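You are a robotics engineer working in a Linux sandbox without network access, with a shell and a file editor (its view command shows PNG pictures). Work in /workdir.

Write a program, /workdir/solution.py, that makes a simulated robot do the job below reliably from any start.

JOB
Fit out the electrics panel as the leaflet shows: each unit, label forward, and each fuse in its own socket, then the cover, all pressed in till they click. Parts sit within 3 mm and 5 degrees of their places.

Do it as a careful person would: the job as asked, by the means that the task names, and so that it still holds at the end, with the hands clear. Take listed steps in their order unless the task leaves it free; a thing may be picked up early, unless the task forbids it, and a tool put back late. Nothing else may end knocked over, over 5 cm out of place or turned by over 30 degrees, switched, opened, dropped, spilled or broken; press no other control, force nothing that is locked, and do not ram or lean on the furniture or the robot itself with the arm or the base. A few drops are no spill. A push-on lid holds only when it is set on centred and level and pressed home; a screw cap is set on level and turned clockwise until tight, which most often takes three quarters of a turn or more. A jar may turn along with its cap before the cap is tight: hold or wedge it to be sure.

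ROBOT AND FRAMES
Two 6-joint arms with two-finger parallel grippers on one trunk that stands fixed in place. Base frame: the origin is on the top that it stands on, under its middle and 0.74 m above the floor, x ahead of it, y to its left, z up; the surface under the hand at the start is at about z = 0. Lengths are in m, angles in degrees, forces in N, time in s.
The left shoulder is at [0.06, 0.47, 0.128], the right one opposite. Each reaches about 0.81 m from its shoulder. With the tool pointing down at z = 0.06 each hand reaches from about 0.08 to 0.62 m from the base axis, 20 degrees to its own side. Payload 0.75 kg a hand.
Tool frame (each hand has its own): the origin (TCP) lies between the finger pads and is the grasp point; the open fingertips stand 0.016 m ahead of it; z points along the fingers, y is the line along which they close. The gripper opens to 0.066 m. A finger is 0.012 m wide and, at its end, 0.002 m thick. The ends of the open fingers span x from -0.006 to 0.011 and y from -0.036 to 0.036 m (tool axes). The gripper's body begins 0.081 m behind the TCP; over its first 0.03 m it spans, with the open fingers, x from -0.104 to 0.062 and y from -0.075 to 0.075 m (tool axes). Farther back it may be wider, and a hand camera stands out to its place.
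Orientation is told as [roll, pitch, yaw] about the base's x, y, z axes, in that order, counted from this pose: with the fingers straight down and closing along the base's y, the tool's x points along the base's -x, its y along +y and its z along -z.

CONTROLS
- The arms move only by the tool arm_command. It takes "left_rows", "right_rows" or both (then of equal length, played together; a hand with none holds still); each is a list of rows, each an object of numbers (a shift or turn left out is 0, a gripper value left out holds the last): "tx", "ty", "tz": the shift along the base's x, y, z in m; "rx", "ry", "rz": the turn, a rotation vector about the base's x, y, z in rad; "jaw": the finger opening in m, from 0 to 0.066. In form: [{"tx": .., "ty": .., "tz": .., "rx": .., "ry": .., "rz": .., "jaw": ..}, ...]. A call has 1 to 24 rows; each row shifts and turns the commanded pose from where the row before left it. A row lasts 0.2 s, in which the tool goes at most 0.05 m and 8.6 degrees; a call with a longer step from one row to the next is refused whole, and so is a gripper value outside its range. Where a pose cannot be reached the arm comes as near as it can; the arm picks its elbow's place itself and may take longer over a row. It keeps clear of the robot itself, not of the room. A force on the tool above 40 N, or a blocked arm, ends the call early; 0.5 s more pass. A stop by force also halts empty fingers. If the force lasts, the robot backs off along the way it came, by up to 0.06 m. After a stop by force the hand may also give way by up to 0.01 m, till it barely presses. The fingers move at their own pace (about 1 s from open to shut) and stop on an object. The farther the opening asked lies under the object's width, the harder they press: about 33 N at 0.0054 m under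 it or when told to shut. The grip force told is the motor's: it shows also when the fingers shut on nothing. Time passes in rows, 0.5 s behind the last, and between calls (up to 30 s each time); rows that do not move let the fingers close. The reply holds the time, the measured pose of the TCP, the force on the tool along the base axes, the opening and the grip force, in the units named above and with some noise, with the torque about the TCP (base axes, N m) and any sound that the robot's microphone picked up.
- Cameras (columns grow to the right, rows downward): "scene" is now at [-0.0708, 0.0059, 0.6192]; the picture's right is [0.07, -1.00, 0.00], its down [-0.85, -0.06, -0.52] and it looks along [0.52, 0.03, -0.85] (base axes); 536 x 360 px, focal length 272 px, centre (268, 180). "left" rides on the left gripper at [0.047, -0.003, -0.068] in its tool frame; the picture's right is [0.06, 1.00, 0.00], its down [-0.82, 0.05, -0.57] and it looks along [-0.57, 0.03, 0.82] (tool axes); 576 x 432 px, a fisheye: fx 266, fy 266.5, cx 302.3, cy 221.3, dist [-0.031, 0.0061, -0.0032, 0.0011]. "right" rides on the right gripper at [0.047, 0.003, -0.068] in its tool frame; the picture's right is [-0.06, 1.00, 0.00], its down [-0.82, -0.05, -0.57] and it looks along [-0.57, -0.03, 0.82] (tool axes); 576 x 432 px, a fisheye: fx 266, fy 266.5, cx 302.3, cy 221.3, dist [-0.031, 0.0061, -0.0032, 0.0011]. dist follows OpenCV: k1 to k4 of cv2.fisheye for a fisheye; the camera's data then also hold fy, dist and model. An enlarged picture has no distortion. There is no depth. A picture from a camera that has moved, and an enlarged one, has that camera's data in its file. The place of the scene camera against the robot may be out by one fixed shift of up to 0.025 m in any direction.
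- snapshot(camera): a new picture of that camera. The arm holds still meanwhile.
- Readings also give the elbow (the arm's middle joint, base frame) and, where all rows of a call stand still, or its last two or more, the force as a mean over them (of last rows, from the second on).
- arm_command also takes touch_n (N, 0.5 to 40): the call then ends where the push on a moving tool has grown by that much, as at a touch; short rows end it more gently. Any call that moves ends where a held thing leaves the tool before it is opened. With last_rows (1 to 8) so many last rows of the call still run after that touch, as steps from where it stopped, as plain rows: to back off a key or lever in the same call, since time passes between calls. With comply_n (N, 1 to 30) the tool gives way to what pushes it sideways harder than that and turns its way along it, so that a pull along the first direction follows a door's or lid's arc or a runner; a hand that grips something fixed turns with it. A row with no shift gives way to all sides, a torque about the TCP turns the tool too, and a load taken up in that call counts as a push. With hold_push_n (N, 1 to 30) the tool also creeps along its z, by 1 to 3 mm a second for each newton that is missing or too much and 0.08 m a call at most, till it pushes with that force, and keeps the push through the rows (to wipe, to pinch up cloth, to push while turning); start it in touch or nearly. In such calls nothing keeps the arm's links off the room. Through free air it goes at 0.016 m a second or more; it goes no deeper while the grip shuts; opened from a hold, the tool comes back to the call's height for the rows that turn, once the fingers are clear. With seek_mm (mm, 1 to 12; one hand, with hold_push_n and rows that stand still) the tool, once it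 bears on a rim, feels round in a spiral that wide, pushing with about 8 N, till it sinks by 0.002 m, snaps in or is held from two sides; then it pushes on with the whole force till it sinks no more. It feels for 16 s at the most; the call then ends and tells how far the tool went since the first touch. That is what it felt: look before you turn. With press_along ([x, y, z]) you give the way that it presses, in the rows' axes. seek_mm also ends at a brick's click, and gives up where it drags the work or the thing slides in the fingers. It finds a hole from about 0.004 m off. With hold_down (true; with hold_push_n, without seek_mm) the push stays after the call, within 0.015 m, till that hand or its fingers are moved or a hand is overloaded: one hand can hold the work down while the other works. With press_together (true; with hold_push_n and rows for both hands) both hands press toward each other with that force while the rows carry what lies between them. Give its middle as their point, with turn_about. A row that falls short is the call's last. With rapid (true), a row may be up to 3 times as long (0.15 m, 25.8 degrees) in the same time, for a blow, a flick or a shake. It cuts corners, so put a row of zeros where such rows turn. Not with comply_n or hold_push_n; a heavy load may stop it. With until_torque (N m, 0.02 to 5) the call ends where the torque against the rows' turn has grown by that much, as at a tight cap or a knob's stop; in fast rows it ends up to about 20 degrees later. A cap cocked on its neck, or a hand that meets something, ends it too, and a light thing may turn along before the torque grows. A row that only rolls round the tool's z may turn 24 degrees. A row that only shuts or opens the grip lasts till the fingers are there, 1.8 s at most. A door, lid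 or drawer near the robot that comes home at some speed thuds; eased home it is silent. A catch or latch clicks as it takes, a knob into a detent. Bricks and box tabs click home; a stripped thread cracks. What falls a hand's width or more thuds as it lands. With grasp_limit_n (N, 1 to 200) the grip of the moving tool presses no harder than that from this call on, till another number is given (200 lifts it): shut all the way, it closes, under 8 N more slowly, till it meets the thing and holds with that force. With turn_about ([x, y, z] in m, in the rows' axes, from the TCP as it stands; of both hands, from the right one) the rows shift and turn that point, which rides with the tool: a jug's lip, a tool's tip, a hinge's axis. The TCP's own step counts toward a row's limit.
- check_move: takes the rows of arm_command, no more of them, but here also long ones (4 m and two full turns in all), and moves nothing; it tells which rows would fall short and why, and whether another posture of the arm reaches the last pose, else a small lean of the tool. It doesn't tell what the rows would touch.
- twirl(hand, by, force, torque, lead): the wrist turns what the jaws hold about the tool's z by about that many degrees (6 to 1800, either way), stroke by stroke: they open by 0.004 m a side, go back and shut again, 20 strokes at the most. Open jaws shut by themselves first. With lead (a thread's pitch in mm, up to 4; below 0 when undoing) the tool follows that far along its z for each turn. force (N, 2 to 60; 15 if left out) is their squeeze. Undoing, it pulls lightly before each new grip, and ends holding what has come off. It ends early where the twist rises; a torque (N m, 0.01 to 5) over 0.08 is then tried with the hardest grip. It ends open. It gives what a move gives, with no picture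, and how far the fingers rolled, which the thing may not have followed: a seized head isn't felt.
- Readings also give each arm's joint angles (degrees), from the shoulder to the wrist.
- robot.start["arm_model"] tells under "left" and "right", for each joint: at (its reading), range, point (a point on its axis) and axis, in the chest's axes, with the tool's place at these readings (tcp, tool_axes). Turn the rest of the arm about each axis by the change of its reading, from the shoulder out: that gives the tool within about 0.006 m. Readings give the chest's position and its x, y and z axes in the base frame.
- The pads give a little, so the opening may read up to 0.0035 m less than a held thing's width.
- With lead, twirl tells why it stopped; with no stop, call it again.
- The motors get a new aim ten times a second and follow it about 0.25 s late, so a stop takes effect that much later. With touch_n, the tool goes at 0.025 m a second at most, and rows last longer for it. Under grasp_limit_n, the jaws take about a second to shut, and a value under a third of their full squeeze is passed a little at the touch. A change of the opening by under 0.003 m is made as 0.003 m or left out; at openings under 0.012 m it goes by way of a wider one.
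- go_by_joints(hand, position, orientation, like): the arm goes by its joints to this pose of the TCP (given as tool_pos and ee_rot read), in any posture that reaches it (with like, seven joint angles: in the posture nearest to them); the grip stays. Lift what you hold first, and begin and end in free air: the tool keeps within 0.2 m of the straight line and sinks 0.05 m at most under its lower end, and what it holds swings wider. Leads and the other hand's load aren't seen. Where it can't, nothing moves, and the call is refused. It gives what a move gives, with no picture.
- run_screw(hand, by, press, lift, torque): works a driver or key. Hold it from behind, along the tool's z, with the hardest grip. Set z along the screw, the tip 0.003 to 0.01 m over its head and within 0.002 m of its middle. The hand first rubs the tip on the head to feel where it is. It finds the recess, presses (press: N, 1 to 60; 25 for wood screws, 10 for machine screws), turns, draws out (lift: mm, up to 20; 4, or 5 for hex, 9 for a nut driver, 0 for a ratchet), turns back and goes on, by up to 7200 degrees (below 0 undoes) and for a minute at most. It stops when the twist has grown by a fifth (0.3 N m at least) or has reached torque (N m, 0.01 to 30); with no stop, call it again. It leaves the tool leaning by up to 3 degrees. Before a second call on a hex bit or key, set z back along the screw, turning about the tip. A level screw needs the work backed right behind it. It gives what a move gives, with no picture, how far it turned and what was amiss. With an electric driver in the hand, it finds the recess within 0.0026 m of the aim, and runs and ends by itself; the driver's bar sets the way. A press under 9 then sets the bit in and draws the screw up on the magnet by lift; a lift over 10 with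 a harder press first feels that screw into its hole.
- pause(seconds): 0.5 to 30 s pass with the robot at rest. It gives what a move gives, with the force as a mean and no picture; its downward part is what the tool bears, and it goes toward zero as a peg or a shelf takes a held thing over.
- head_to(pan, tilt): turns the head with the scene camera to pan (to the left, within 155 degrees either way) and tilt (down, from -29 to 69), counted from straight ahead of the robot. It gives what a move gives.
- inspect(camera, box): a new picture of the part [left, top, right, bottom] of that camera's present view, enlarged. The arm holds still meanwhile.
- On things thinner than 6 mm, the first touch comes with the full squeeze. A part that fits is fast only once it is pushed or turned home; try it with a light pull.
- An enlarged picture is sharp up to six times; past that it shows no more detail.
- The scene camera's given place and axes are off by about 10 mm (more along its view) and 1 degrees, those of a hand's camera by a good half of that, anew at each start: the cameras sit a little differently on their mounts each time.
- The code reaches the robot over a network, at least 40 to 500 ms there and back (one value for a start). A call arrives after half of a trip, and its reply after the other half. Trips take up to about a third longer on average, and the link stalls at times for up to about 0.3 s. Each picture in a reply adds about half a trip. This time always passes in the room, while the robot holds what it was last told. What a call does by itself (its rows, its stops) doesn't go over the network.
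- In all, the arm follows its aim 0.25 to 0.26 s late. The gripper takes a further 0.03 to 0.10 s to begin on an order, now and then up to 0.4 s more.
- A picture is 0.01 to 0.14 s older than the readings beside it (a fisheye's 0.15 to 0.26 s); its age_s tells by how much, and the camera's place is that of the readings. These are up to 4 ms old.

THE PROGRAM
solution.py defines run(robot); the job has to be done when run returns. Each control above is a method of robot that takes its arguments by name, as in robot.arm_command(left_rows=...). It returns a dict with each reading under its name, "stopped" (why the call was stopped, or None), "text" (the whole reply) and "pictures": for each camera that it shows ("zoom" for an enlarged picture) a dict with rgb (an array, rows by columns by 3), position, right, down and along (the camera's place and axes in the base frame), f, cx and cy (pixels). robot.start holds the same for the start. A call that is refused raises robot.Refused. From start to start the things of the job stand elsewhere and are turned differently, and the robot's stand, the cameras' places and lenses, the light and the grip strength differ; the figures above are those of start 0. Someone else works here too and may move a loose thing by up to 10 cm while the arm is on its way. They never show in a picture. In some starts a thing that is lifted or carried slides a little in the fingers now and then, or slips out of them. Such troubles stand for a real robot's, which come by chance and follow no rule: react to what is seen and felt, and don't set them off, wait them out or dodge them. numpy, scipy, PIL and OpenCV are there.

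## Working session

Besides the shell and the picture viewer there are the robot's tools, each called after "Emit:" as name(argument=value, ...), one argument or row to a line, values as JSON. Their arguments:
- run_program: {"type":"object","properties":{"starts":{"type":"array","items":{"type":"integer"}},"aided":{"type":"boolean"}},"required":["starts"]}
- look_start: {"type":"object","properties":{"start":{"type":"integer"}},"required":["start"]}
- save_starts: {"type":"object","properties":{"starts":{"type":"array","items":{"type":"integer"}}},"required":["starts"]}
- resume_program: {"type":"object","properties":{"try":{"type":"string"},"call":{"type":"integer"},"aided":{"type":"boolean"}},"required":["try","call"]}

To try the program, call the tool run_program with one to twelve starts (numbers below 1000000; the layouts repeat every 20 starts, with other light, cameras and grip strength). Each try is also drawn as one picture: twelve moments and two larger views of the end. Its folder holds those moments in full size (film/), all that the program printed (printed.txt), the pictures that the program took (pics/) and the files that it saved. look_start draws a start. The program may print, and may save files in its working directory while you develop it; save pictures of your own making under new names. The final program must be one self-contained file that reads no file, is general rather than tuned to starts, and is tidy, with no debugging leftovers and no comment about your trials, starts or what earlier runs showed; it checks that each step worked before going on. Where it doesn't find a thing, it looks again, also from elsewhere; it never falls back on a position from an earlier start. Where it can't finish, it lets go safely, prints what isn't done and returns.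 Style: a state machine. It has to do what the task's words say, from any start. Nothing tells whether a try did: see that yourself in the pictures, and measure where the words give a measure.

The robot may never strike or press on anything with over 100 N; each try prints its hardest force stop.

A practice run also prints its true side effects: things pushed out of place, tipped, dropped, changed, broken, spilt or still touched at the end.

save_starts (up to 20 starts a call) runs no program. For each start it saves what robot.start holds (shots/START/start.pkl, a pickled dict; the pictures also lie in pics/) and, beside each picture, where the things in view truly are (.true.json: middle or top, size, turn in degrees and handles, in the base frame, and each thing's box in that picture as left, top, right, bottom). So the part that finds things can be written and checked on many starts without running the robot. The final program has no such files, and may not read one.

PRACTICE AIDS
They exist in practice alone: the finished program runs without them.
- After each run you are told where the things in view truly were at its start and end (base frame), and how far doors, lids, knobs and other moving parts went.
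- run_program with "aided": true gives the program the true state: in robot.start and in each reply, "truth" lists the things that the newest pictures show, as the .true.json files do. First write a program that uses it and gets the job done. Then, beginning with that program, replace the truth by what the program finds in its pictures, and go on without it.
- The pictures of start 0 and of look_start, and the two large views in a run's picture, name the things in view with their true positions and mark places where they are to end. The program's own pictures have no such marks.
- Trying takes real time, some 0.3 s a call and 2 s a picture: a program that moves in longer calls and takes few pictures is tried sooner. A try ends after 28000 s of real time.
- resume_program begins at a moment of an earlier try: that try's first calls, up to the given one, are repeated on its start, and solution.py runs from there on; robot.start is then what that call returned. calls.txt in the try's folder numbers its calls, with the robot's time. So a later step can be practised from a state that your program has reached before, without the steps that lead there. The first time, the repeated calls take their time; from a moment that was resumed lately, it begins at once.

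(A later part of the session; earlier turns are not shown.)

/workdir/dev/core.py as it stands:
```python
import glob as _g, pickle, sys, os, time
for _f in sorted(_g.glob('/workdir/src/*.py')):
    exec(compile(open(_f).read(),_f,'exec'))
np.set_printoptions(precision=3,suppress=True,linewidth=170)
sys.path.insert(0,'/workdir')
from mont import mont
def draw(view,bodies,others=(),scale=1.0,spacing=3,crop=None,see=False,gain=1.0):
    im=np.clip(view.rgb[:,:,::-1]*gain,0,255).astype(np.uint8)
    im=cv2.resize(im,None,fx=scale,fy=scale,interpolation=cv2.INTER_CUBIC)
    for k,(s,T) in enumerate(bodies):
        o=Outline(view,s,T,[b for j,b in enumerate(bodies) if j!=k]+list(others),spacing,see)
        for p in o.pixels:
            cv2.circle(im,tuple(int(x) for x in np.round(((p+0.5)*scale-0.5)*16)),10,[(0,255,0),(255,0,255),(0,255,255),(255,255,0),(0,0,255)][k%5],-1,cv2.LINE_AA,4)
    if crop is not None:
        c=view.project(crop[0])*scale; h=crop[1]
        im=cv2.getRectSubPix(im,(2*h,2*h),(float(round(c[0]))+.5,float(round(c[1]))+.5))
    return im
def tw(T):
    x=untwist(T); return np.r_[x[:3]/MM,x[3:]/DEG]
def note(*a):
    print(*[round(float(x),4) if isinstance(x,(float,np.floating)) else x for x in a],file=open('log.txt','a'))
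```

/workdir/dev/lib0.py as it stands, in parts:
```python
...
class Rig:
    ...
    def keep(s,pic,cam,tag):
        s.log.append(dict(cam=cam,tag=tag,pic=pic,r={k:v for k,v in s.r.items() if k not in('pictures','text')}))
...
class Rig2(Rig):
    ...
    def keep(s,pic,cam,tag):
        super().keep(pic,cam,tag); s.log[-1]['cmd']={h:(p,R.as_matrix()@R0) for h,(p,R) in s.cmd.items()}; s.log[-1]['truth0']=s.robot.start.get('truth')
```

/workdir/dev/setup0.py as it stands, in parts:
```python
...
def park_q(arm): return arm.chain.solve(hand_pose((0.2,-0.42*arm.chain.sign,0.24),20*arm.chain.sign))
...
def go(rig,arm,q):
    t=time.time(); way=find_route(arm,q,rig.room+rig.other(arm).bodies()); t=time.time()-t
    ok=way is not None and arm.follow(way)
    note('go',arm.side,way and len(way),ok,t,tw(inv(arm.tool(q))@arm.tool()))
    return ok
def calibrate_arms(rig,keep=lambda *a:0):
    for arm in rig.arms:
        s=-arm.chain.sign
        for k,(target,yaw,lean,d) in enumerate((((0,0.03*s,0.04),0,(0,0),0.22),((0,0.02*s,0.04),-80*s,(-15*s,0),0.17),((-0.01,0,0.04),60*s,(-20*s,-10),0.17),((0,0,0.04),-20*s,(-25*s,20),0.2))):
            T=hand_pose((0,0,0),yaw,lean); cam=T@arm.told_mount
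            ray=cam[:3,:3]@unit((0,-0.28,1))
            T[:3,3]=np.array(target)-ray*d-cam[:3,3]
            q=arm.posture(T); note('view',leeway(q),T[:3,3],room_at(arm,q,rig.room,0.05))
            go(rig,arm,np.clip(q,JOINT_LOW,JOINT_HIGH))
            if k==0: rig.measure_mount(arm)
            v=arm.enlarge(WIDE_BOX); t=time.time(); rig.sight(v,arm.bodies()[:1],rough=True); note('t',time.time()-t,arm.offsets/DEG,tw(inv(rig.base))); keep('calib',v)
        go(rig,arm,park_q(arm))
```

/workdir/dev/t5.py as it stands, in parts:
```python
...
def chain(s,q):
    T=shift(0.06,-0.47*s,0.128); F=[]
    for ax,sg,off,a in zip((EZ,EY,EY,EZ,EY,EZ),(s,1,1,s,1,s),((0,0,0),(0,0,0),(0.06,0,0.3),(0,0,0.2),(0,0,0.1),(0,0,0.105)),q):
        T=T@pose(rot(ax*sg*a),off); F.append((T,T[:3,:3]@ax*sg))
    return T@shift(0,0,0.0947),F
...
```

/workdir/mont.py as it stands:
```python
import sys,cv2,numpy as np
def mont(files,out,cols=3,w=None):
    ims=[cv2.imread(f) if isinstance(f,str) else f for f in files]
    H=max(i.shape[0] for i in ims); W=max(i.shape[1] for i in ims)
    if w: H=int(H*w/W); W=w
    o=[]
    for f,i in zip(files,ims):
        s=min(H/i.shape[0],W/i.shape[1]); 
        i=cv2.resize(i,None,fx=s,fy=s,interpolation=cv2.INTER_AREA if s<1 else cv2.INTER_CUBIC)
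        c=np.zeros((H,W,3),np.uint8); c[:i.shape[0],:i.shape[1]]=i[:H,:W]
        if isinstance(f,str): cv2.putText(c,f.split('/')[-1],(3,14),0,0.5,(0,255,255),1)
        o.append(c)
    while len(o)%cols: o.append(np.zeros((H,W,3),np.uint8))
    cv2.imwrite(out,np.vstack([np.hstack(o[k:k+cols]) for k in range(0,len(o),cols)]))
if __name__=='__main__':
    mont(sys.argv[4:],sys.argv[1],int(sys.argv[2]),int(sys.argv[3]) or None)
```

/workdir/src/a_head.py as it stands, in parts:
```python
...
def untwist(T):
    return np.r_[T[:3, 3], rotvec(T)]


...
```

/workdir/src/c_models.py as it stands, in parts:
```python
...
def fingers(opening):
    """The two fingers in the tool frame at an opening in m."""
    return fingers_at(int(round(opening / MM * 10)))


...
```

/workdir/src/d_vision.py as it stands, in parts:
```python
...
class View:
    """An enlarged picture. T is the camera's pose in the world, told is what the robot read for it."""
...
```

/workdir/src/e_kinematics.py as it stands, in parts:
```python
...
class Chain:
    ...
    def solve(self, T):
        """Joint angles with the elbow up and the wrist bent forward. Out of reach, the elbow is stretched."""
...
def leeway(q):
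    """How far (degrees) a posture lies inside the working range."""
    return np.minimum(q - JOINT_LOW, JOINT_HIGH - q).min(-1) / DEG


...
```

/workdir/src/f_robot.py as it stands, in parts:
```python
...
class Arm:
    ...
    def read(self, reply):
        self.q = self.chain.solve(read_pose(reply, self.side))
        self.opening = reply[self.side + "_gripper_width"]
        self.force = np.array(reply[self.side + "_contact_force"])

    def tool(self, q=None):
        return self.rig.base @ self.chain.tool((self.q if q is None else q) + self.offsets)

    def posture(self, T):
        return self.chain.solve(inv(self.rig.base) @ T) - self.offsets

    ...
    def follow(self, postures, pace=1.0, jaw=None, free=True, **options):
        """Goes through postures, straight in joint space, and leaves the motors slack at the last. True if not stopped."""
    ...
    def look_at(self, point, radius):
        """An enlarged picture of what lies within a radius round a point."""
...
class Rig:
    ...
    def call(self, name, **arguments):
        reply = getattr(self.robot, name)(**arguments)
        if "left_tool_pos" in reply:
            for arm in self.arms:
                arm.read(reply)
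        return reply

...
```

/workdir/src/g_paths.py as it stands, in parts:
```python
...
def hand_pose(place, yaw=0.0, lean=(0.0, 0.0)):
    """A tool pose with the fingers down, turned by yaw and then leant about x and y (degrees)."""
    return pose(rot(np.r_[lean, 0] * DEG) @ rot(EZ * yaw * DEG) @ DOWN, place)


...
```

```bash
cd /workdir; cat runs/010_start0/log.txt; grep -v settle runs/010_start4/log.txt
```

```text
station 0.6871 0.7913 [349.135  -9.215   0.      0.      0.      0.7  ]
leaflet 0.7047 [ 176.181 -107.92     0.376   -0.049   -0.166    0.021] [ 0.527 -0.115  0.   ]
view 15.4681 [-0.026  0.029  0.18 ] 0.05
go left 1 True 0.0832 [-0.914 -3.189 -0.768  0.199 -0.301 -0.299]
fingers left 0.03 0.7218 [ 4.011 -0.824 -2.976 -0.295 -0.17   0.436]
fingers left 0.066 0.8492 [ 3.942 -0.802 -2.858 -0.261 -0.201  0.526]
sight left 0.6386 927.0 [-15.32    1.875   0.144  -0.307   1.022  -3.799]
t 0.6483 [-0.206 -0.053 -0.131  0.277 -1.152  3.153] [348.892   1.168  -0.002  -0.      0.      0.32 ]
view 43.4217 [-0.002  0.053  0.127] 0.0486
go left 1 True 0.0386 [-0.61  -0.802  0.482 -0.231 -0.378 -0.111]
sight left 0.64 1041.0 [-0.072 -1.224 -1.175 -0.227  0.034 -0.022]
t 0.6871 [-0.282 -0.333  0.374  0.379 -1.456  2.916] [348.76    1.228  -0.12   -0.008   0.005   0.16 ]
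view 35.2015 [-0.03   0.024  0.128] 0.0486
go left 1 True 0.0537 [0.504 0.099 0.079 0.118 0.191 0.048]
sight left 0.5893 1145.0 [-0.207 -0.747 -0.255 -0.179  0.12  -0.018]
t 0.6666 [-0.349 -0.255  0.244  0.419 -1.328  2.707] [349.161   1.532  -0.136  -0.01    0.002  -0.003]
view 35.2611 [0.023 0.057 0.146] 0.05
go left 1 True 0.0386 [-2.527  1.185  0.058 -0.174 -0.069 -0.13 ]
sight left 0.6449 997.0 [ 0.471  0.299  0.052 -0.013 -0.017 -0.076]
t 0.6479 [-0.361 -0.198  0.179  0.435 -1.334  2.665] [349.299   1.253  -0.197  -0.014   0.001  -0.039]
go left 1 True 0.0763 [ 0.566  1.616 -1.023 -0.111 -0.009  0.204]
view 19.0733 [-0.025 -0.028  0.179] 0.05
go right 1 True 0.106 [ 0.115 -3.124 -3.301  0.185 -0.201 -0.238]
fingers right 0.03 0.7489 [ 2.154 -1.308 -0.295  0.133 -0.084 -0.307]
fingers right 0.066 0.797 [ 1.981 -1.32   0.126  0.232 -0.095 -0.213]
sight right 0.6732 932.0 [ 1.613  2.778  4.579 -1.513  0.141 -2.329]
t 0.6613 [ 0.489  0.187 -0.12  -1.908  0.311 -1.135] [344.374  -1.835  -0.224  -0.013   0.002  -0.633]
view 44.3221 [-0.002 -0.052  0.126] 0.046
go right 1 True 0.0359 [0.182 0.298 0.989 0.082 0.103 0.175]
sight right 0.6841 1017.0 [-0.079 -0.929 -0.927 -0.264 -0.038 -0.043]
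t 0.647 [ 0.393  0.041  0.136 -1.825  0.078 -1.316] [344.74   -1.69   -0.315  -0.008   0.006  -0.564]
view 33.375 [-0.03  -0.024  0.127] 0.0464
go right 1 True 0.0534 [ 0.13  -0.738  0.186 -0.336 -0.008  0.121]
sight right 0.6237 1134.0 [ 0.276 -1.167  0.175 -0.593  0.034  0.084]
t 0.7578 [ 0.233  0.32  -0.265 -1.796  0.392 -1.756] [345.8    -1.756  -0.553  -0.002   0.028  -0.224]
view 36.4147 [ 0.022 -0.056  0.146] 0.0491
go right 1 True 0.0423 [-0.078 -1.748 -0.29   0.036 -0.155  0.187]
sight right 0.7045 918.0 [ 0.143  0.312 -0.185  0.001  0.036  0.101]
t 0.5509 [ 0.211  0.276 -0.188 -1.743  0.365 -1.784] [345.604  -1.953  -0.642   0.003   0.037  -0.219]
go right 1 True 0.066 [ 1.497  0.24   2.176  0.198  0.196 -0.308]
go left 1 True 0.0767 [-1.763 -0.795  1.562 -0.032  0.054 -0.296]
check starter relay 0.6942 331.0 [ 1.653  4.335 -1.091  1.22  -0.71  -0.448]
go left 1 True 0.0482 [-1.182 -1.308  1.153  0.289 -0.006  0.002]
check starter relay 0.5591 155.0 [-0.435  1.344 -0.255  0.436  0.033 -0.025]
go left 1 True 0.0595 [ 0.388 -0.461 -0.826  0.167 -0.268 -0.01 ]
check blue fuse 0.4522 686.0 [-0.712 -0.479 -0.019  0.045  0.192  0.052]
go left 1 True 0.052 [ 0.053 -0.428  0.984  0.166  0.118 -0.109]
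check blue fuse 0.3883 730.0 [ 0.957 -0.395 -0.101 -0.163 -0.334 -0.119]
go left 1 True 0.0491 [-0.127 -1.378 -0.483  0.085 -0.038 -0.042]
check fuse cover 0.6186 359.0 [-2.038  2.162 -1.439  0.681  0.444  0.158]
go left 1 True 0.057 [ 0.004 -0.641  1.221  0.264  0.227 -0.153]
check fuse cover 0.5097 257.0 [ 0.379  0.454 -1.049 -0.098 -0.291 -0.106]
settle [-0.077  0.802  0.968 -0.202 -0.004  0.004]
settle [ 0.163  0.987 -0.749 -0.401 -0.016 -0.094]
settle [-0.294 -0.04  -0.319 -0.105  0.01   0.406]
settle [ 0.063 -0.771  1.428  0.401  0.014 -0.395]
settle [ 0.851 -0.042  1.607  0.3   -0.066  0.011]
settle [ 0.345 -0.235 -2.552 -0.405 -0.005  0.114]
settle [ 0.553  0.62   1.185  0.1   -0.075  0.111]
settle [-0.395 -0.448 -0.829 -0.099 -0.09   0.113]
settle [-0.227 -2.292  1.499  0.187  0.131  0.215]
settle [ 0.155 -1.471  0.485  0.101 -0.082 -0.282]
settle [-0.639  1.918 -0.952 -0.107  0.016  0.319]
settle [-0.266  0.256 -1.275 -0.503 -0.014 -0.183]
go left 1 True 0.0551 [-0.582 -0.646  1.408  0.108 -0.094 -0.104]
go right 1 True 0.0543 [-2.581  1.614  3.717  0.005 -0.152  0.038]
check ignition unit 0.5349 480.0 [ 0.887 -0.18  -1.406 -0.274 -0.16  -0.203]
go right 1 True 0.0527 [-1.126  0.19  -2.222 -0.037 -0.146  0.005]
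check ignition unit 0.5303 502.0 [-1.333  1.252 -0.356  0.304  0.153  0.135]
go right 1 True 0.0477 [-0.854  0.661 -3.842  0.057 -0.372  0.033]
check voltage regulator 0.6121 365.0 [-2.004  2.169 -0.489  0.789  0.601  0.408]
go right 1 True 0.05 [0.041 0.124 0.037 0.064 0.033 0.061]
check voltage regulator 0.4465 189.0 [-0.557 -0.355 -0.769 -0.027  0.185  0.107]
go right 1 True 0.0526 [-0.475 -0.067  1.059  0.117 -0.028 -0.178]
check flasher relay 0.5776 385.0 [ 0.529 -0.287 -0.766 -0.073 -0.213 -0.207]
go right 1 True 0.0456 [-0.998  0.002 -0.267 -0.059  0.118 -0.157]
check flasher relay 0.4889 562.0 [ 0.141  0.875 -0.097  0.276  0.152  0.244]
go right 1 True 0.049 [ 0.432 -0.217  0.604  0.114  0.177 -0.107]
check red fuse 0.5533 374.0 [-0.052  0.179  0.056  0.114 -0.015 -0.002]
go right 1 True 0.0517 [ 1.504  0.816 -0.375 -0.171  0.166  0.309]
check red fuse 0.5731 338.0 [-1.445 -1.175 -0.267 -0.281  0.514  0.269]
settle [0.598 0.489 0.698 0.09  0.006 0.011]
settle [-0.358 -0.658 -0.405 -0.103  0.004  0.119]
settle [-0.026  0.505  0.095 -0.105  0.002  0.115]
settle [-0.235 -1.57  -0.902  0.383  0.017 -0.379]
settle [ 0.407 -0.426 -0.197 -0.012 -0.09   0.133]
settle [-0.731 -0.539  0.492  0.083  0.012 -0.17 ]
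settle [-0.301 -0.642  0.393  0.186  0.016  0.03 ]
settle [ 1.48   0.359  0.085 -0.023  0.108  0.032]
settle [ 0.2   -1.22  -0.51  -0.129  0.013 -0.146]
settle [-0.876  1.525  0.896 -0.112 -0.09   0.242]
settle [-0.639 -0.517 -0.013 -0.128  0.012 -0.25 ]
settle [ 0.159  1.821  1.288 -0.023  0.011  0.04 ]
go right 1 True 0.0563 [-0.936 -0.354  0.392  0.092  0.303  0.092]
station 0.6966 0.8199 [294.491  -9.737   0.      0.      0.      0.192]
leaflet 0.6865 [192.259  24.839   0.359  -0.016   0.092   0.889] [0.487 0.016 0.   ]
view 27.7188 [-0.026  0.029  0.18 ] 0.05
go left 1 True 0.0893 [-1.413 -0.823 -1.387  0.3   -0.1   -0.008]
fingers left 0.03 0.7797 [  4.947   0.924 -11.239   0.222  -0.093  -0.035]
fingers left 0.066 0.8612 [  5.146   0.928 -11.739   0.323  -0.051   0.145]
sight left 0.7198 955.0 [-14.31   -4.08   -2.41   -1.786  -1.265   0.01 ]
t 0.6731 [ 0.245 -0.019 -0.116 -1.289 -1.46  -0.234] [300.877   2.467  -0.002  -0.      0.001   0.513]
view 45.9997 [-0.002  0.053  0.127] 0.0483
go left 1 True 0.0363 [ 0.494  0.213 -1.162 -0.184 -0.015  0.005]
sight left 0.6949 1069.0 [-0.132 -1.407 -0.851 -0.389  0.112 -0.063]
t 0.6778 [ 0.039 -0.246  0.286 -1.082 -1.735 -0.902] [301.305   2.818  -0.062  -0.003   0.004   0.042]
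view 33.3546 [-0.031  0.023  0.128] 0.0485
go left 1 True 0.0575 [-1.121  0.184 -1.97   0.131  0.241  0.124]
sight left 0.6507 1216.0 [-0.161 -0.289 -0.351  0.003  0.185  0.127]
t 0.7316 [ 0.121 -0.218  0.24  -1.094 -1.698 -0.648] [300.983   2.647  -0.092  -0.006  -0.003   0.235]
view 43.0954 [0.022 0.057 0.146] 0.0499
go left 1 True 0.0441 [-0.27   1.736 -1.533 -0.193  0.003 -0.061]
sight left 0.7206 1009.0 [ 0.28  -0.408  0.401 -0.116  0.028  0.057]
t 0.6565 [ 0.12  -0.192  0.219 -1.14  -1.739 -0.667] [301.309   2.538  -0.055  -0.008  -0.014   0.215]
go left 1 True 0.0696 [ 0.685 -0.279  1.205  0.005  0.298  0.205]
view 28.2471 [-0.026 -0.028  0.179] 0.05
go right 1 True 0.0871 [ 0.297  0.192 -2.715 -0.408 -0.186  0.015]
fingers right 0.03 0.7205 [ 4.627  2.458 -1.505  0.25  -1.084  0.195]
fingers right 0.066 0.857 [ 4.724  2.445 -1.855  0.225 -1.111  0.144]
sight right 0.5842 954.0 [ 8.882  2.671 -5.517  1.705  3.092  5.025]
t 0.7266 [-0.697 -0.396 -0.194  3.603 -3.707  1.555] [303.303   3.673  -0.028  -0.009  -0.015   0.465]
view 47.2917 [-0.003 -0.052  0.126] 0.046
go right 1 True 0.0384 [ 0.028  0.104 -0.195  0.055 -0.18   0.16 ]
sight right 0.6558 1031.0 [ 0.03  -0.123 -0.203 -0.041  0.088 -0.12 ]
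t 0.6927 [-0.679 -0.4   -0.199  3.558 -3.711  1.514] [303.454   3.764  -0.021  -0.01   -0.017   0.477]
view 35.8759 [-0.029 -0.023  0.127] 0.0464
go right 1 True 0.0537 [-0.105 -0.877 -1.     0.065  0.079 -0.088]
sight right 0.6474 1051.0 [ 0.427 -0.46  -0.504 -0.084 -0.144 -0.107]
t 0.7539 [-0.677 -0.309 -0.36   3.564 -3.608  1.492] [303.665   3.917  -0.037  -0.008  -0.025   0.485]
view 40.5085 [ 0.022 -0.056  0.146] 0.0491
go right 1 True 0.0382 [ 0.008 -0.493 -1.182  0.003 -0.121  0.305]
sight right 0.6707 952.0 [-1.379  0.344  0.868  0.002  0.114  0.2  ]
t 0.6877 [-0.749 -0.163 -0.517  3.578 -3.635  1.358] [304.517   4.41   -0.073  -0.005  -0.04    0.56 ]
go right 1 True 0.0652 [1.047 0.585 3.441 0.161 0.128 0.125]
go left 1 True 0.072 [-0.2    0.164 -1.578  0.364 -0.421  0.105]
check voltage regulator 0.5547 93.0 [-2.288  0.726 -3.962 -0.335 -0.146  0.011]
go left 1 True 0.0544 [ 1.036 -0.293 -0.998 -0.221  0.013 -0.255]
check voltage regulator 0.2752 382.0 [ 0.401  1.001  1.885  0.057 -0.008  1.254]
go left 1 True 0.0625 [ 0.465 -0.077  2.451 -0.053 -0.042  0.06 ]
check starter relay 0.5182 333.0 [ 5.029 -0.774  3.213  0.349 -2.065 -1.142]
go left 1 True 0.0511 [-0.991  0.387  1.243  0.355 -0.055  0.067]
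check starter relay 0.4809 450.0 [ 2.351  0.67  -2.217  0.573 -0.39  -0.002]
go left 1 True 0.0432 [-0.637 -0.844  0.824 -0.23   0.233 -0.051]
check blue fuse 0.4918 667.0 [ 0.128  0.203  0.199 -0.114  0.064  0.103]
go left 1 True 0.0503 [ 0.617  0.494 -0.823 -0.005 -0.088  0.138]
check blue fuse 0.4427 762.0 [ 0.575  0.017  0.007  0.068 -0.059 -0.098]
go left 1 True 0.044 [-1.047  0.144 -0.101 -0.024 -0.266 -0.293]
check fuse cover 0.5416 197.0 [-0.083  4.495 -1.68   1.177 -0.18  -0.179]
go left 1 True 0.0491 [0.402 0.011 0.401 0.273 0.1   0.016]
check fuse cover 0.5141 73.0 [-0.053  0.134  0.027 -0.074 -0.065  0.176]
go left 1 True 0.0574 [ 0.882  0.304  0.504 -0.096  0.301 -0.094]
go right 1 True 0.0399 [-0.155  0.571  0.005 -0.054  0.005 -0.151]
check ignition unit 0.4404 698.0 [ 0.446  0.21  -0.295  0.329 -0.094 -0.225]
go right 1 True 0.0521 [ 0.57   0.448  0.113 -0.07   0.057 -0.076]
check ignition unit 0.4344 695.0 [-1.532 -0.145 -0.174 -0.016  0.599  0.113]
go right 1 True 0.0455 [-0.541  0.071 -0.103 -0.075  0.081  0.043]
check flasher relay 0.7481 468.0 [-0.709  1.568  0.04   0.449  0.314  0.126]
go right 1 True 0.0502 [-0.401 -0.011  0.259  0.081  0.042  0.073]
check flasher relay 0.5895 337.0 [-0.765 -2.107 -0.455 -0.777  0.238  0.044]
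go right 1 True 0.0476 [ 1.207  0.312 -1.849  0.032 -0.116 -0.068]
check red fuse 0.6302 375.0 [ 0.165  0.944 -0.339  0.402  0.064  0.036]
go right 1 True 0.0469 [ 0.127  0.37   1.157 -0.142  0.033  0.21 ]
check red fuse 0.6796 390.0 [-0.697 -2.221 -0.343 -0.76   0.361  0.076]
go right 1 True 0.0606 [ 0.623 -0.271  0.566  0.008  0.095  0.205]
```

```bash
cd /workdir; cp solution.py dev/collect1.py; cat > solution.py <<'EOF'
import sys; sys.path.insert(0,'/workdir/dev')
from setup0 import *
def run(robot):
    rig=Rig(robot); arm=rig.arms[0]
    arm.follow([arm.chain.solve(hand_pose((0.3,0.12,0.13)))]); T0=arm.tool()
    def test(name,rows,n):
        note(name)
        for k in range(n):
            r=rig.call('arm_command',left_rows=rows); note(r['time_s'],np.round(untwist(arm.tool()@inv(T0))[3:]/DEG,2),(arm.tool()-T0)[:3,3]/MM,np.array(r['left_joint angles']))
    test('zero',[{}],8)
    test('zero x8',[{}]*8,5)
    test('tiny',[dict(tx=1e-5)],8)
    test('stair z',[dict(tz=-0.001)],16)
    test('stair z5',[dict(tz=-0.0002)]*5,8)
    test('zero',[{}],5)
    test('stair x',[dict(tx=0.0005)],16)
EOF
```

```text
(no output)
```

Emit:
run_program(
  starts=[21],
  aided=true,
)

```text
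start 21: the program ran to its end; ended at 74 s after 67 calls; force stops 0; side effects: none; picture: runs/011_start21/film.png
truly, at the start (base frame, m): ignition unit middle [0.269, -0.163, 0.026], turned 40.0 degrees; voltage regulator middle [0.271, 0.228, 0.026], turned -6.0 degrees; starter relay middle [0.325, 0.268, 0.028], turned 20.0 degrees; flasher relay middle [0.135, -0.121, 0.029], turned -76.0 degrees; red fuse middle [0.164, -0.16, 0.029], turned -90.0 degrees; blue fuse middle [0.229, 0.165, 0.029], turned -90.0 degrees; yellow fuse middle [0.164, -0.205, 0.029], turned -90.0 degrees; fuse cover middle [0.133, -0.028, 0.026], turned 92.0 degrees; electrics panel middle [0.245, 0.0, 0.034], turned -90.0 degrees; electrics board middle [0.244, 0.0, 0.014], turned -90.0 degrees; electrics leaflet middle [0.514, -0.059, 0.133], turned -91.0 degrees
truly, at the end (base frame, m): ignition unit middle [0.269, -0.163, 0.026], turned 40.0 degrees; voltage regulator middle [0.271, 0.228, 0.026], turned -6.0 degrees; starter relay middle [0.325, 0.268, 0.028], turned 20.0 degrees; flasher relay middle [0.135, -0.121, 0.029], turned -76.0 degrees; red fuse middle [0.164, -0.16, 0.029], turned -90.0 degrees; blue fuse middle [0.229, 0.165, 0.029], turned -90.0 degrees; yellow fuse middle [0.164, -0.205, 0.029], turned -90.0 degrees; fuse cover middle [0.133, -0.028, 0.026], turned 92.0 degrees; electrics panel middle [0.245, 0.0, 0.034], turned -90.0 degrees; electrics board middle [0.244, 0.0, 0.014], turned -90.0 degrees; electrics leaflet middle [0.514, -0.059, 0.133], turned -91.0 degrees
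```

```bash
cd /workdir; cat runs/011_start21/log.txt
```

```text
zero
3.3 [ 0.  0. -0.] [-0.  -0.   0.1] [55.4 12.7  0.  89.8  0.3 75.9 55. ]
4.2 [ 0.  0. -0.] [-0.   0.   0.2] [55.4 12.7  0.  89.8  0.3 75.9 55. ]
5.1 [ 0.  0. -0.] [-0.   0.   0.2] [55.4 12.7  0.  89.8  0.3 75.9 55. ]
6.0 [ 0.  0. -0.] [-0.  -0.   0.3] [55.4 12.7  0.  89.7  0.3 75.9 55. ]
6.9 [0. 0. 0.] [-0.  -0.1  0.4] [55.4 12.7  0.  89.7  0.3 75.9 55. ]
7.7 [ 0.   0.  -0.1] [-0.  -0.1  0.4] [55.4 12.7  0.  89.7  0.3 75.9 55. ]
8.6 [-0.  -0.  -0.1] [-0.  -0.1  0.5] [55.4 12.7  0.  89.7  0.3 75.9 55. ]
9.5 [-0.  -0.  -0.1] [-0.  -0.1  0.5] [55.4 12.7  0.  89.7  0.3 75.9 55. ]
zero x8
11.8 [ 0.   0.  -0.1] [-0.1  0.   0.9] [55.4 12.7  0.  89.7  0.2 75.9 55. ]
14.1 [ 0.   0.  -0.1] [-0.1 -0.   1. ] [55.4 12.6  0.  89.7  0.2 75.9 55. ]
16.3 [ 0.   0.  -0.1] [-0.2  0.   1.1] [55.4 12.6  0.  89.7  0.2 76.  55. ]
18.6 [ 0.   0.  -0.1] [-0.2  0.   1.1] [55.4 12.6  0.  89.7  0.2 76.  55. ]
20.9 [ 0.   0.  -0.1] [-0.2  0.   1.2] [55.4 12.6  0.  89.7  0.2 76.  55. ]
tiny
21.8 [ 0.   0.  -0.1] [-0.2  0.   1.2] [55.4 12.6  0.  89.7  0.2 76.  55. ]
22.7 [-0.  -0.1 -0.1] [-0.2  0.   1.3] [55.4 12.6  0.  89.7  0.2 76.  55. ]
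23.6 [-0.  -0.1 -0.1] [-0.2  0.   1.3] [55.4 12.6  0.  89.7  0.2 76.  55. ]
24.5 [-0.  -0.1 -0.1] [-0.2  0.   1.3] [55.4 12.6  0.  89.7  0.2 76.  55. ]
25.4 [-0.  -0.1 -0.1] [-0.2  0.   1.3] [55.4 12.6  0.  89.7  0.2 76.  55. ]
26.2 [-0.  -0.1 -0.1] [-0.2  0.   1.4] [55.4 12.6  0.  89.7  0.2 76.  55. ]
27.1 [-0.  -0.1 -0.1] [-0.2  0.   1.4] [55.4 12.6  0.  89.7  0.2 76.  55. ]
28.0 [-0.  -0.1 -0.1] [-0.2  0.   1.4] [55.4 12.6  0.  89.7  0.2 76.  55. ]
stair z
28.9 [-0.  -0.1 -0.1] [-0.2  0.   1.4] [55.4 12.6  0.  89.7  0.2 76.  55.1]
29.8 [-0.1 -0.1 -0.1] [-0.1 -0.4  1.5] [55.4 12.6  0.  89.7  0.2 75.9 55.1]
30.7 [-0.2 -0.2 -0.1] [ 0.3 -0.9  1.4] [55.4 12.6  0.  89.7  0.2 75.7 55.1]
31.6 [-0.3 -0.3 -0.1] [ 0.5 -1.2  1.2] [55.4 12.6  0.  89.7  0.2 75.6 55.1]
32.5 [-0.3 -0.3 -0.1] [ 0.1 -1.  -0.3] [55.4 12.6  0.  90.   0.2 75.3 55.1]
33.4 [-0.4  -0.3  -0.11] [ 0.1 -1.  -0.5] [55.4 12.6  0.  90.1  0.2 75.2 55.1]
34.2 [-0.5  -0.4  -0.11] [ 0.4 -1.4 -0.6] [55.4 12.6  0.  90.1  0.2 75.  55.1]
35.1 [-0.4  -0.3  -0.11] [ 0.2 -1.  -2.3] [55.4 12.6  0.  90.4  0.2 74.8 55.1]
36.0 [-0.6  -0.5  -0.11] [ 0.8 -1.5 -2.4] [55.4 12.6  0.  90.4  0.2 74.6 55.1]
36.9 [-0.6  -0.5  -0.11] [ 0.6 -1.3 -3.8] [55.4 12.6  0.  90.7  0.2 74.3 55.1]
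37.8 [-0.6  -0.4  -0.11] [ 0.6 -1.2 -4.2] [55.4 12.6  0.  90.7  0.2 74.3 55.1]
38.6 [-0.7  -0.5  -0.11] [ 0.7 -1.4 -4.3] [55.4 12.6  0.  90.7  0.2 74.1 55.1]
39.5 [-0.7  -0.5  -0.11] [ 0.8 -1.7 -5.1] [55.4 12.7  0.  90.9  0.2 73.9 55.1]
40.4 [-0.7  -0.5  -0.11] [ 0.5 -1.1 -6.7] [55.4 12.7  0.  91.2  0.2 73.6 55.1]
41.4 [-0.6  -0.5  -0.11] [ 0.5 -1.1 -6.9] [55.4 12.7  0.  91.2  0.2 73.6 55.1]
42.2 [-0.8  -0.6  -0.02] [ 0.9 -1.6 -7.1] [55.4 12.7  0.  91.3  0.2 73.4 55.1]
stair z5
43.9 [-0.8  -0.6  -0.02] [ 0.9 -1.5 -8.3] [55.4 12.7  0.  91.5  0.2 73.1 55.1]
45.6 [-0.8  -0.6  -0.02] [ 0.6 -1.  -9.3] [55.4 12.7  0.  91.6  0.2 73.  55.1]
47.3 [-0.7  -0.6  -0.01] [  0.8  -1.2 -10.6] [55.4 12.9  0.  91.7  0.2 72.9 55.1]
49.0 [-0.7  -0.5  -0.01] [  0.6  -0.9 -11.9] [55.4 12.9  0.  91.9  0.2 72.6 55.1]
50.6 [-0.7  -0.6  -0.01] [  0.7  -1.2 -12.8] [55.4 13.   0.  92.   0.2 72.5 55.1]
52.4 [-0.7  -0.5  -0.01] [  0.5  -0.8 -14.2] [55.4 13.   0.  92.2  0.2 72.3 55.1]
54.0 [-0.7  -0.6  -0.01] [  0.5  -0.7 -15.3] [55.4 13.   0.  92.4  0.2 72.  55.1]
55.7 [-0.7  -0.6  -0.01] [  0.5  -1.2 -16.1] [55.4 13.1  0.  92.5  0.2 71.9 55.1]
zero
56.6 [-0.7  -0.6  -0.01] [  0.5  -1.1 -16.3] [55.4 13.1  0.  92.5  0.2 71.9 55.1]
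57.5 [-0.7  -0.5  -0.01] [  0.5  -1.  -16.6] [55.4 13.1  0.  92.5  0.2 71.9 55.1]
58.4 [-0.6  -0.5  -0.01] [  0.6  -0.9 -16.9] [55.4 13.1  0.  92.5  0.2 71.9 55.1]
59.2 [-0.6  -0.5  -0.01] [  0.6  -0.8 -17.1] [55.4 13.1  0.  92.6  0.2 71.8 55.1]
60.1 [-0.6  -0.5  -0.01] [  0.6  -0.7 -17.3] [55.4 13.2  0.  92.6  0.2 71.8 55.1]
stair x
61.0 [-0.6  -0.5  -0.01] [  0.4  -0.7 -17.3] [55.4 13.2  0.  92.6  0.2 71.8 55.1]
61.9 [-0.6  -0.5  -0.01] [  0.4  -0.6 -17.5] [55.4 13.2  0.  92.6  0.2 71.8 55.1]
62.8 [-0.6  -0.5  -0.01] [  0.5  -0.6 -17.6] [55.4 13.2  0.  92.6  0.2 71.8 55.1]
63.7 [-0.5  -0.5  -0.01] [  0.9  -0.3 -17.6] [55.3 13.2  0.  92.6  0.2 71.8 55. ]
64.6 [-0.5  -0.5  -0.01] [  1.   -0.2 -18. ] [55.3 13.2  0.  92.6  0.2 71.8 55. ]
65.4 [-0.5  -0.5   0.09] [  1.1  -0.2 -18. ] [55.3 13.2  0.  92.6  0.2 71.8 55. ]
66.4 [-0.5  -0.4  -0.01] [  1.8   0.  -18.5] [55.2 13.3  0.  92.5  0.2 71.8 54.9]
67.2 [-0.4  -0.4  -0.01] [  1.9  -0.1 -19. ] [55.2 13.4  0.  92.5  0.2 71.8 54.9]
68.1 [-0.4  -0.4  -0.01] [  2.1  -0.2 -18.9] [55.2 13.4  0.  92.5  0.2 71.9 54.9]
69.0 [-0.5  -0.4  -0.01] [  3.3   0.6 -18.8] [55.  13.5  0.  92.4  0.2 71.9 54.7]
69.9 [-0.4  -0.4  -0.01] [  3.5   0.5 -19. ] [55.  13.5  0.  92.4  0.2 71.9 54.7]
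70.8 [-0.4  -0.4  -0.01] [  4.3   0.6 -19.4] [54.9 13.6  0.  92.3  0.2 71.9 54.6]
71.7 [-0.4  -0.4   0.09] [  4.5   0.5 -19.2] [54.9 13.7  0.  92.2  0.2 71.9 54.6]
72.5 [-0.4  -0.4   0.09] [  4.6   0.4 -19.1] [54.9 13.7  0.  92.2  0.2 71.9 54.6]
73.4 [-0.4  -0.4  -0.01] [  5.5   0.5 -19.5] [54.8 13.8  0.  92.1  0.2 71.9 54.5]
74.3 [-0.4  -0.4   0.09] [  5.7   0.3 -19.3] [54.8 13.8  0.  92.1  0.2 71.9 54.5]
```

```bash
cd /workdir; cat > dev/data.py <<'EOF'
from core import *
def load(d):
    D=pickle.load(open(d+'/log.pkl','rb')); V=[]
    for e in D['L']:
        v=View(dict(rgb=e['rgb'],f=e['f'],cx=e['centre'][0]+.5,cy=e['centre'][1]+.5,right=EX,down=EY,along=EZ,position=EX))
        v.T,v.told,v.tag,v.name,v.side,v.q,v.arms=e['T'],e['told'],e['tag'],e.get('name'),e['side'],e['q'],e['arms']
        v.hand=[(fingers(a[2]),a[1]) for a,s in zip(e['arms'],('left','right')) if s==e['side']]
        V.append(v)
    D['V']=V; return D
def bgr(v,g=1): return np.clip(v.rgb[:,:,::-1]*g,0,255).astype(np.uint8)
EOF
python3 - <<'EOF'
import sys; sys.path.insert(0,'dev')
from data import *
I=[]
for d in('runs/010_start0','runs/010_start4'):
    I+=[bgr(v) for v in load(d)['V'] if v.tag=='hzoom' and not 'fuse' in v.name[-4:]]
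mont(I,'tmp/m.png',5,400)
EOF
```

```text
(no output)
```

View /workdir/tmp/m.png

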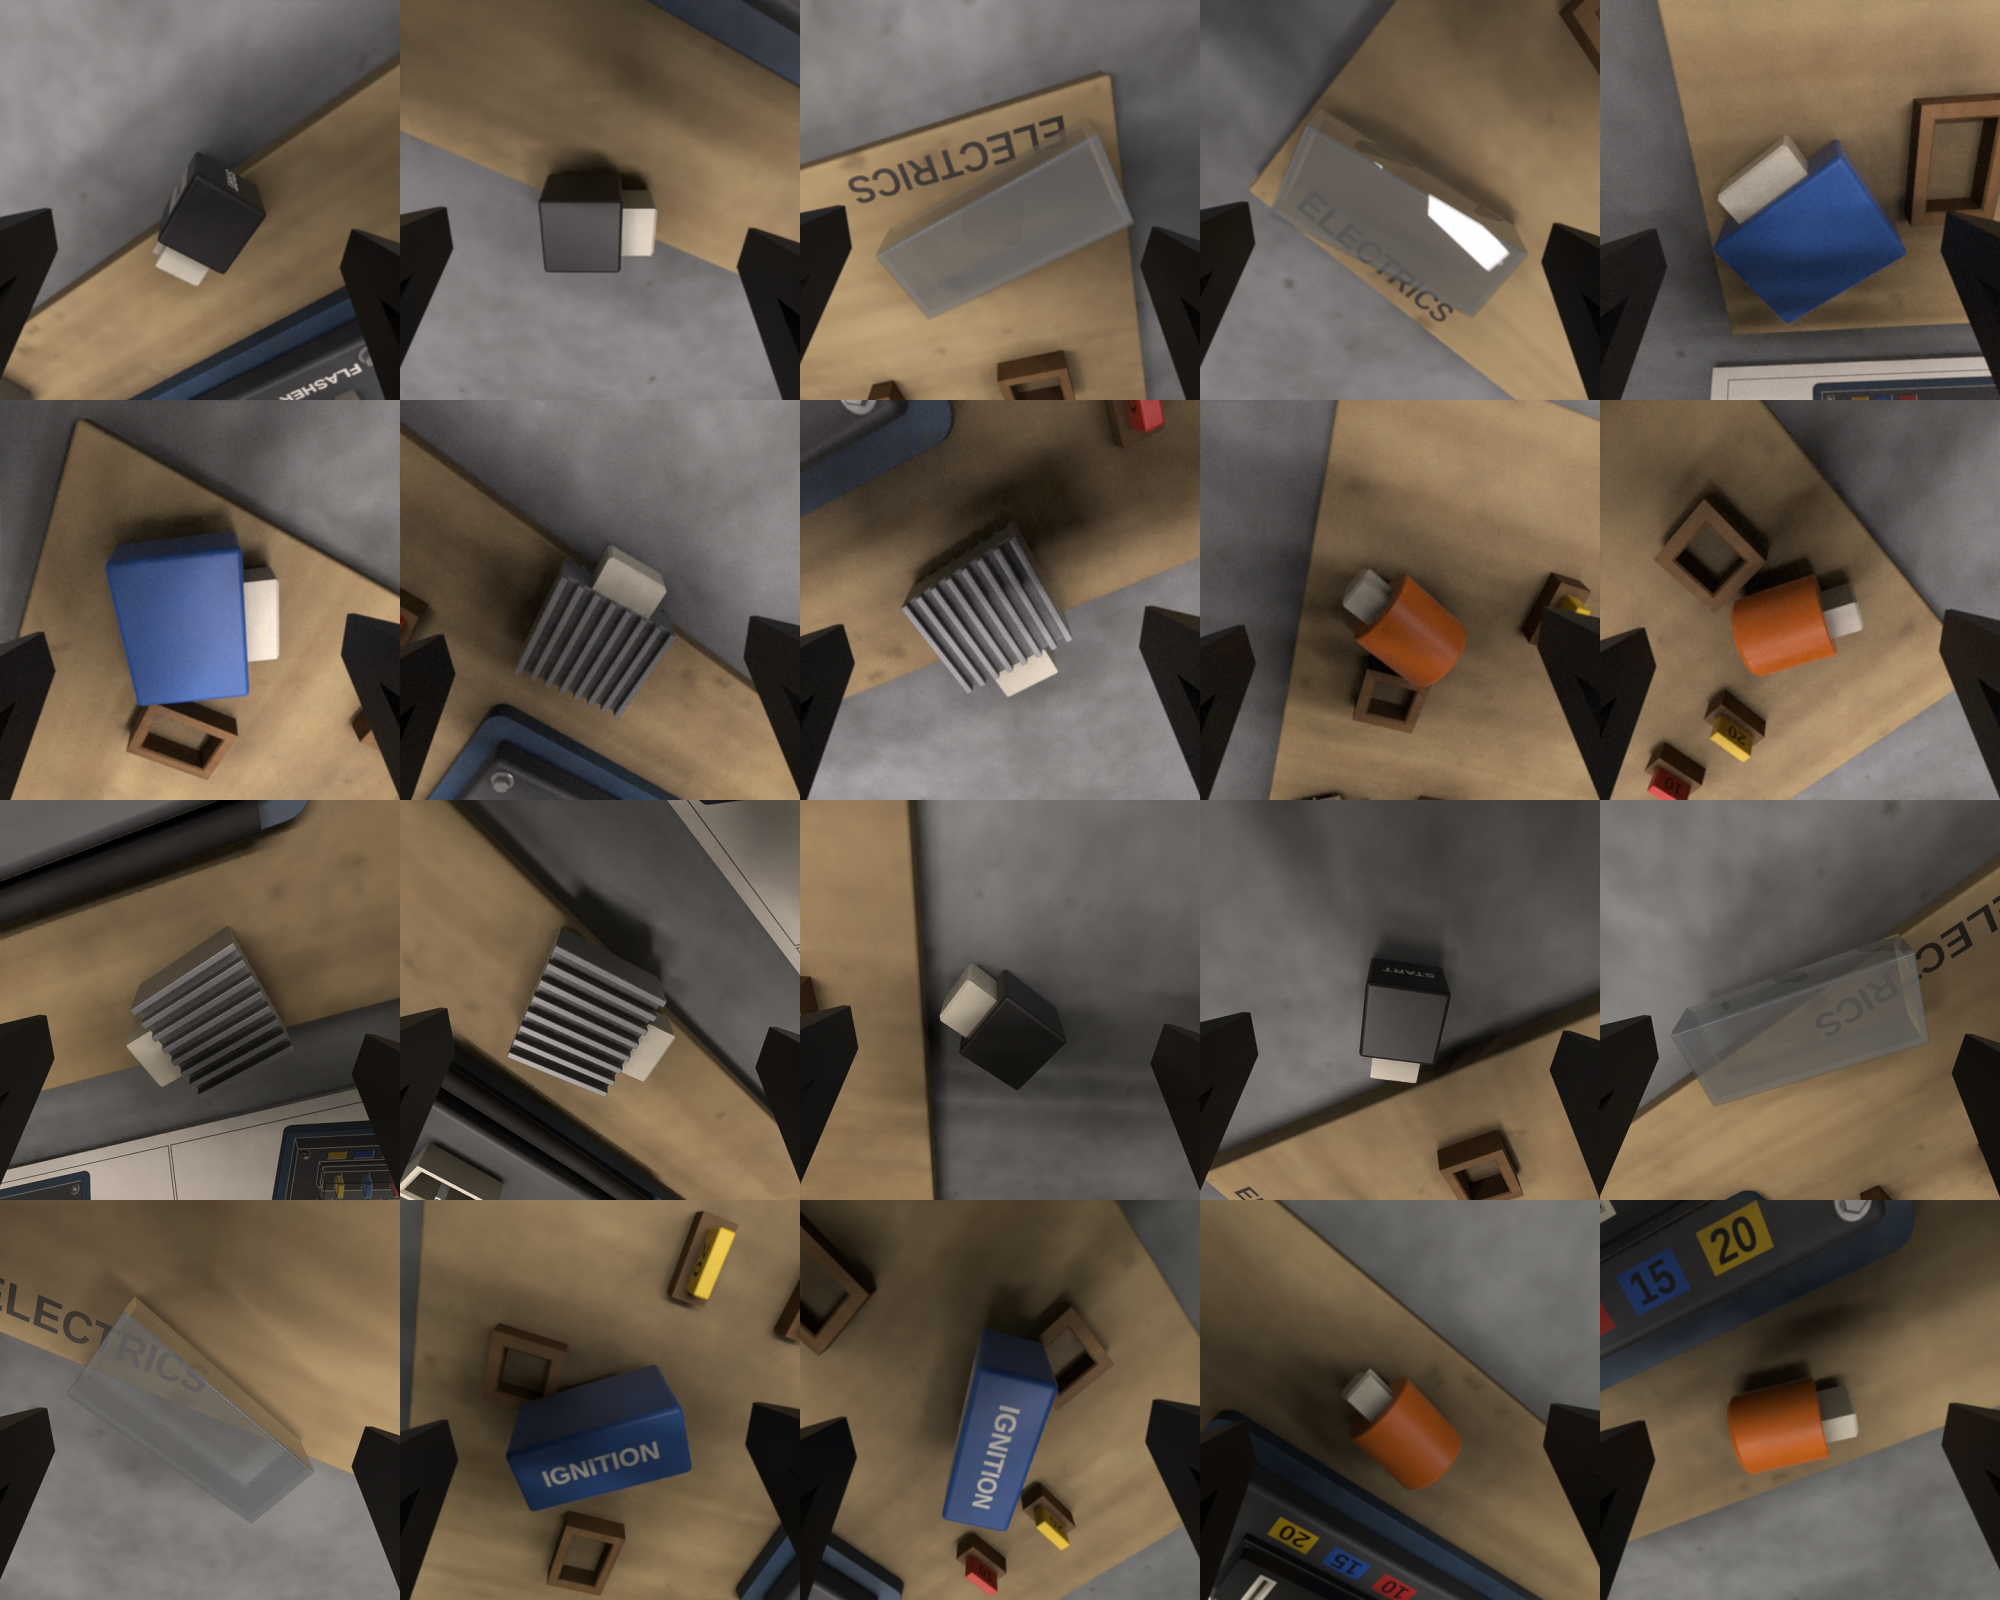

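```bash
cd /workdir; python3 - <<'EOF'
s=open('dev/collect1.py').read()
a=s.index("        T=arm.tool()\n        for k in range(3):"); b=s.index("        go(rig,arm,park_q(arm))\n    pickle")
s=s[:a]+'''        T=hand_pose((0,0,0),(hash(str(W))%7-3)*25,(-15*s,0)); p=np.array((-0.022,-0.036,0.05)); T[:3,3]=p-T[:3,:3]@(-0.025,0,0.06)
        q=arm.posture(T)
        if leeway(q)>0 and go(rig,arm,q): keep('block',arm.look_at(p,0.06))
'''+s[b:]
open('solution.py','w').write(s); open('dev/collect1.py','w').write(s)
s=open('dev/setup0.py').read()
s=s.replace("((0,0,0.04),-20*s,(-25*s,20),0.2))","((0,0,0.04),-20*s,(-25*s,20),0.2),((-0.02,0.2*s,0.02),-100*s,(0,0),0.22))")
open('dev/setup0.py','w').write(s)
EOF
```

```text
(no output)
```

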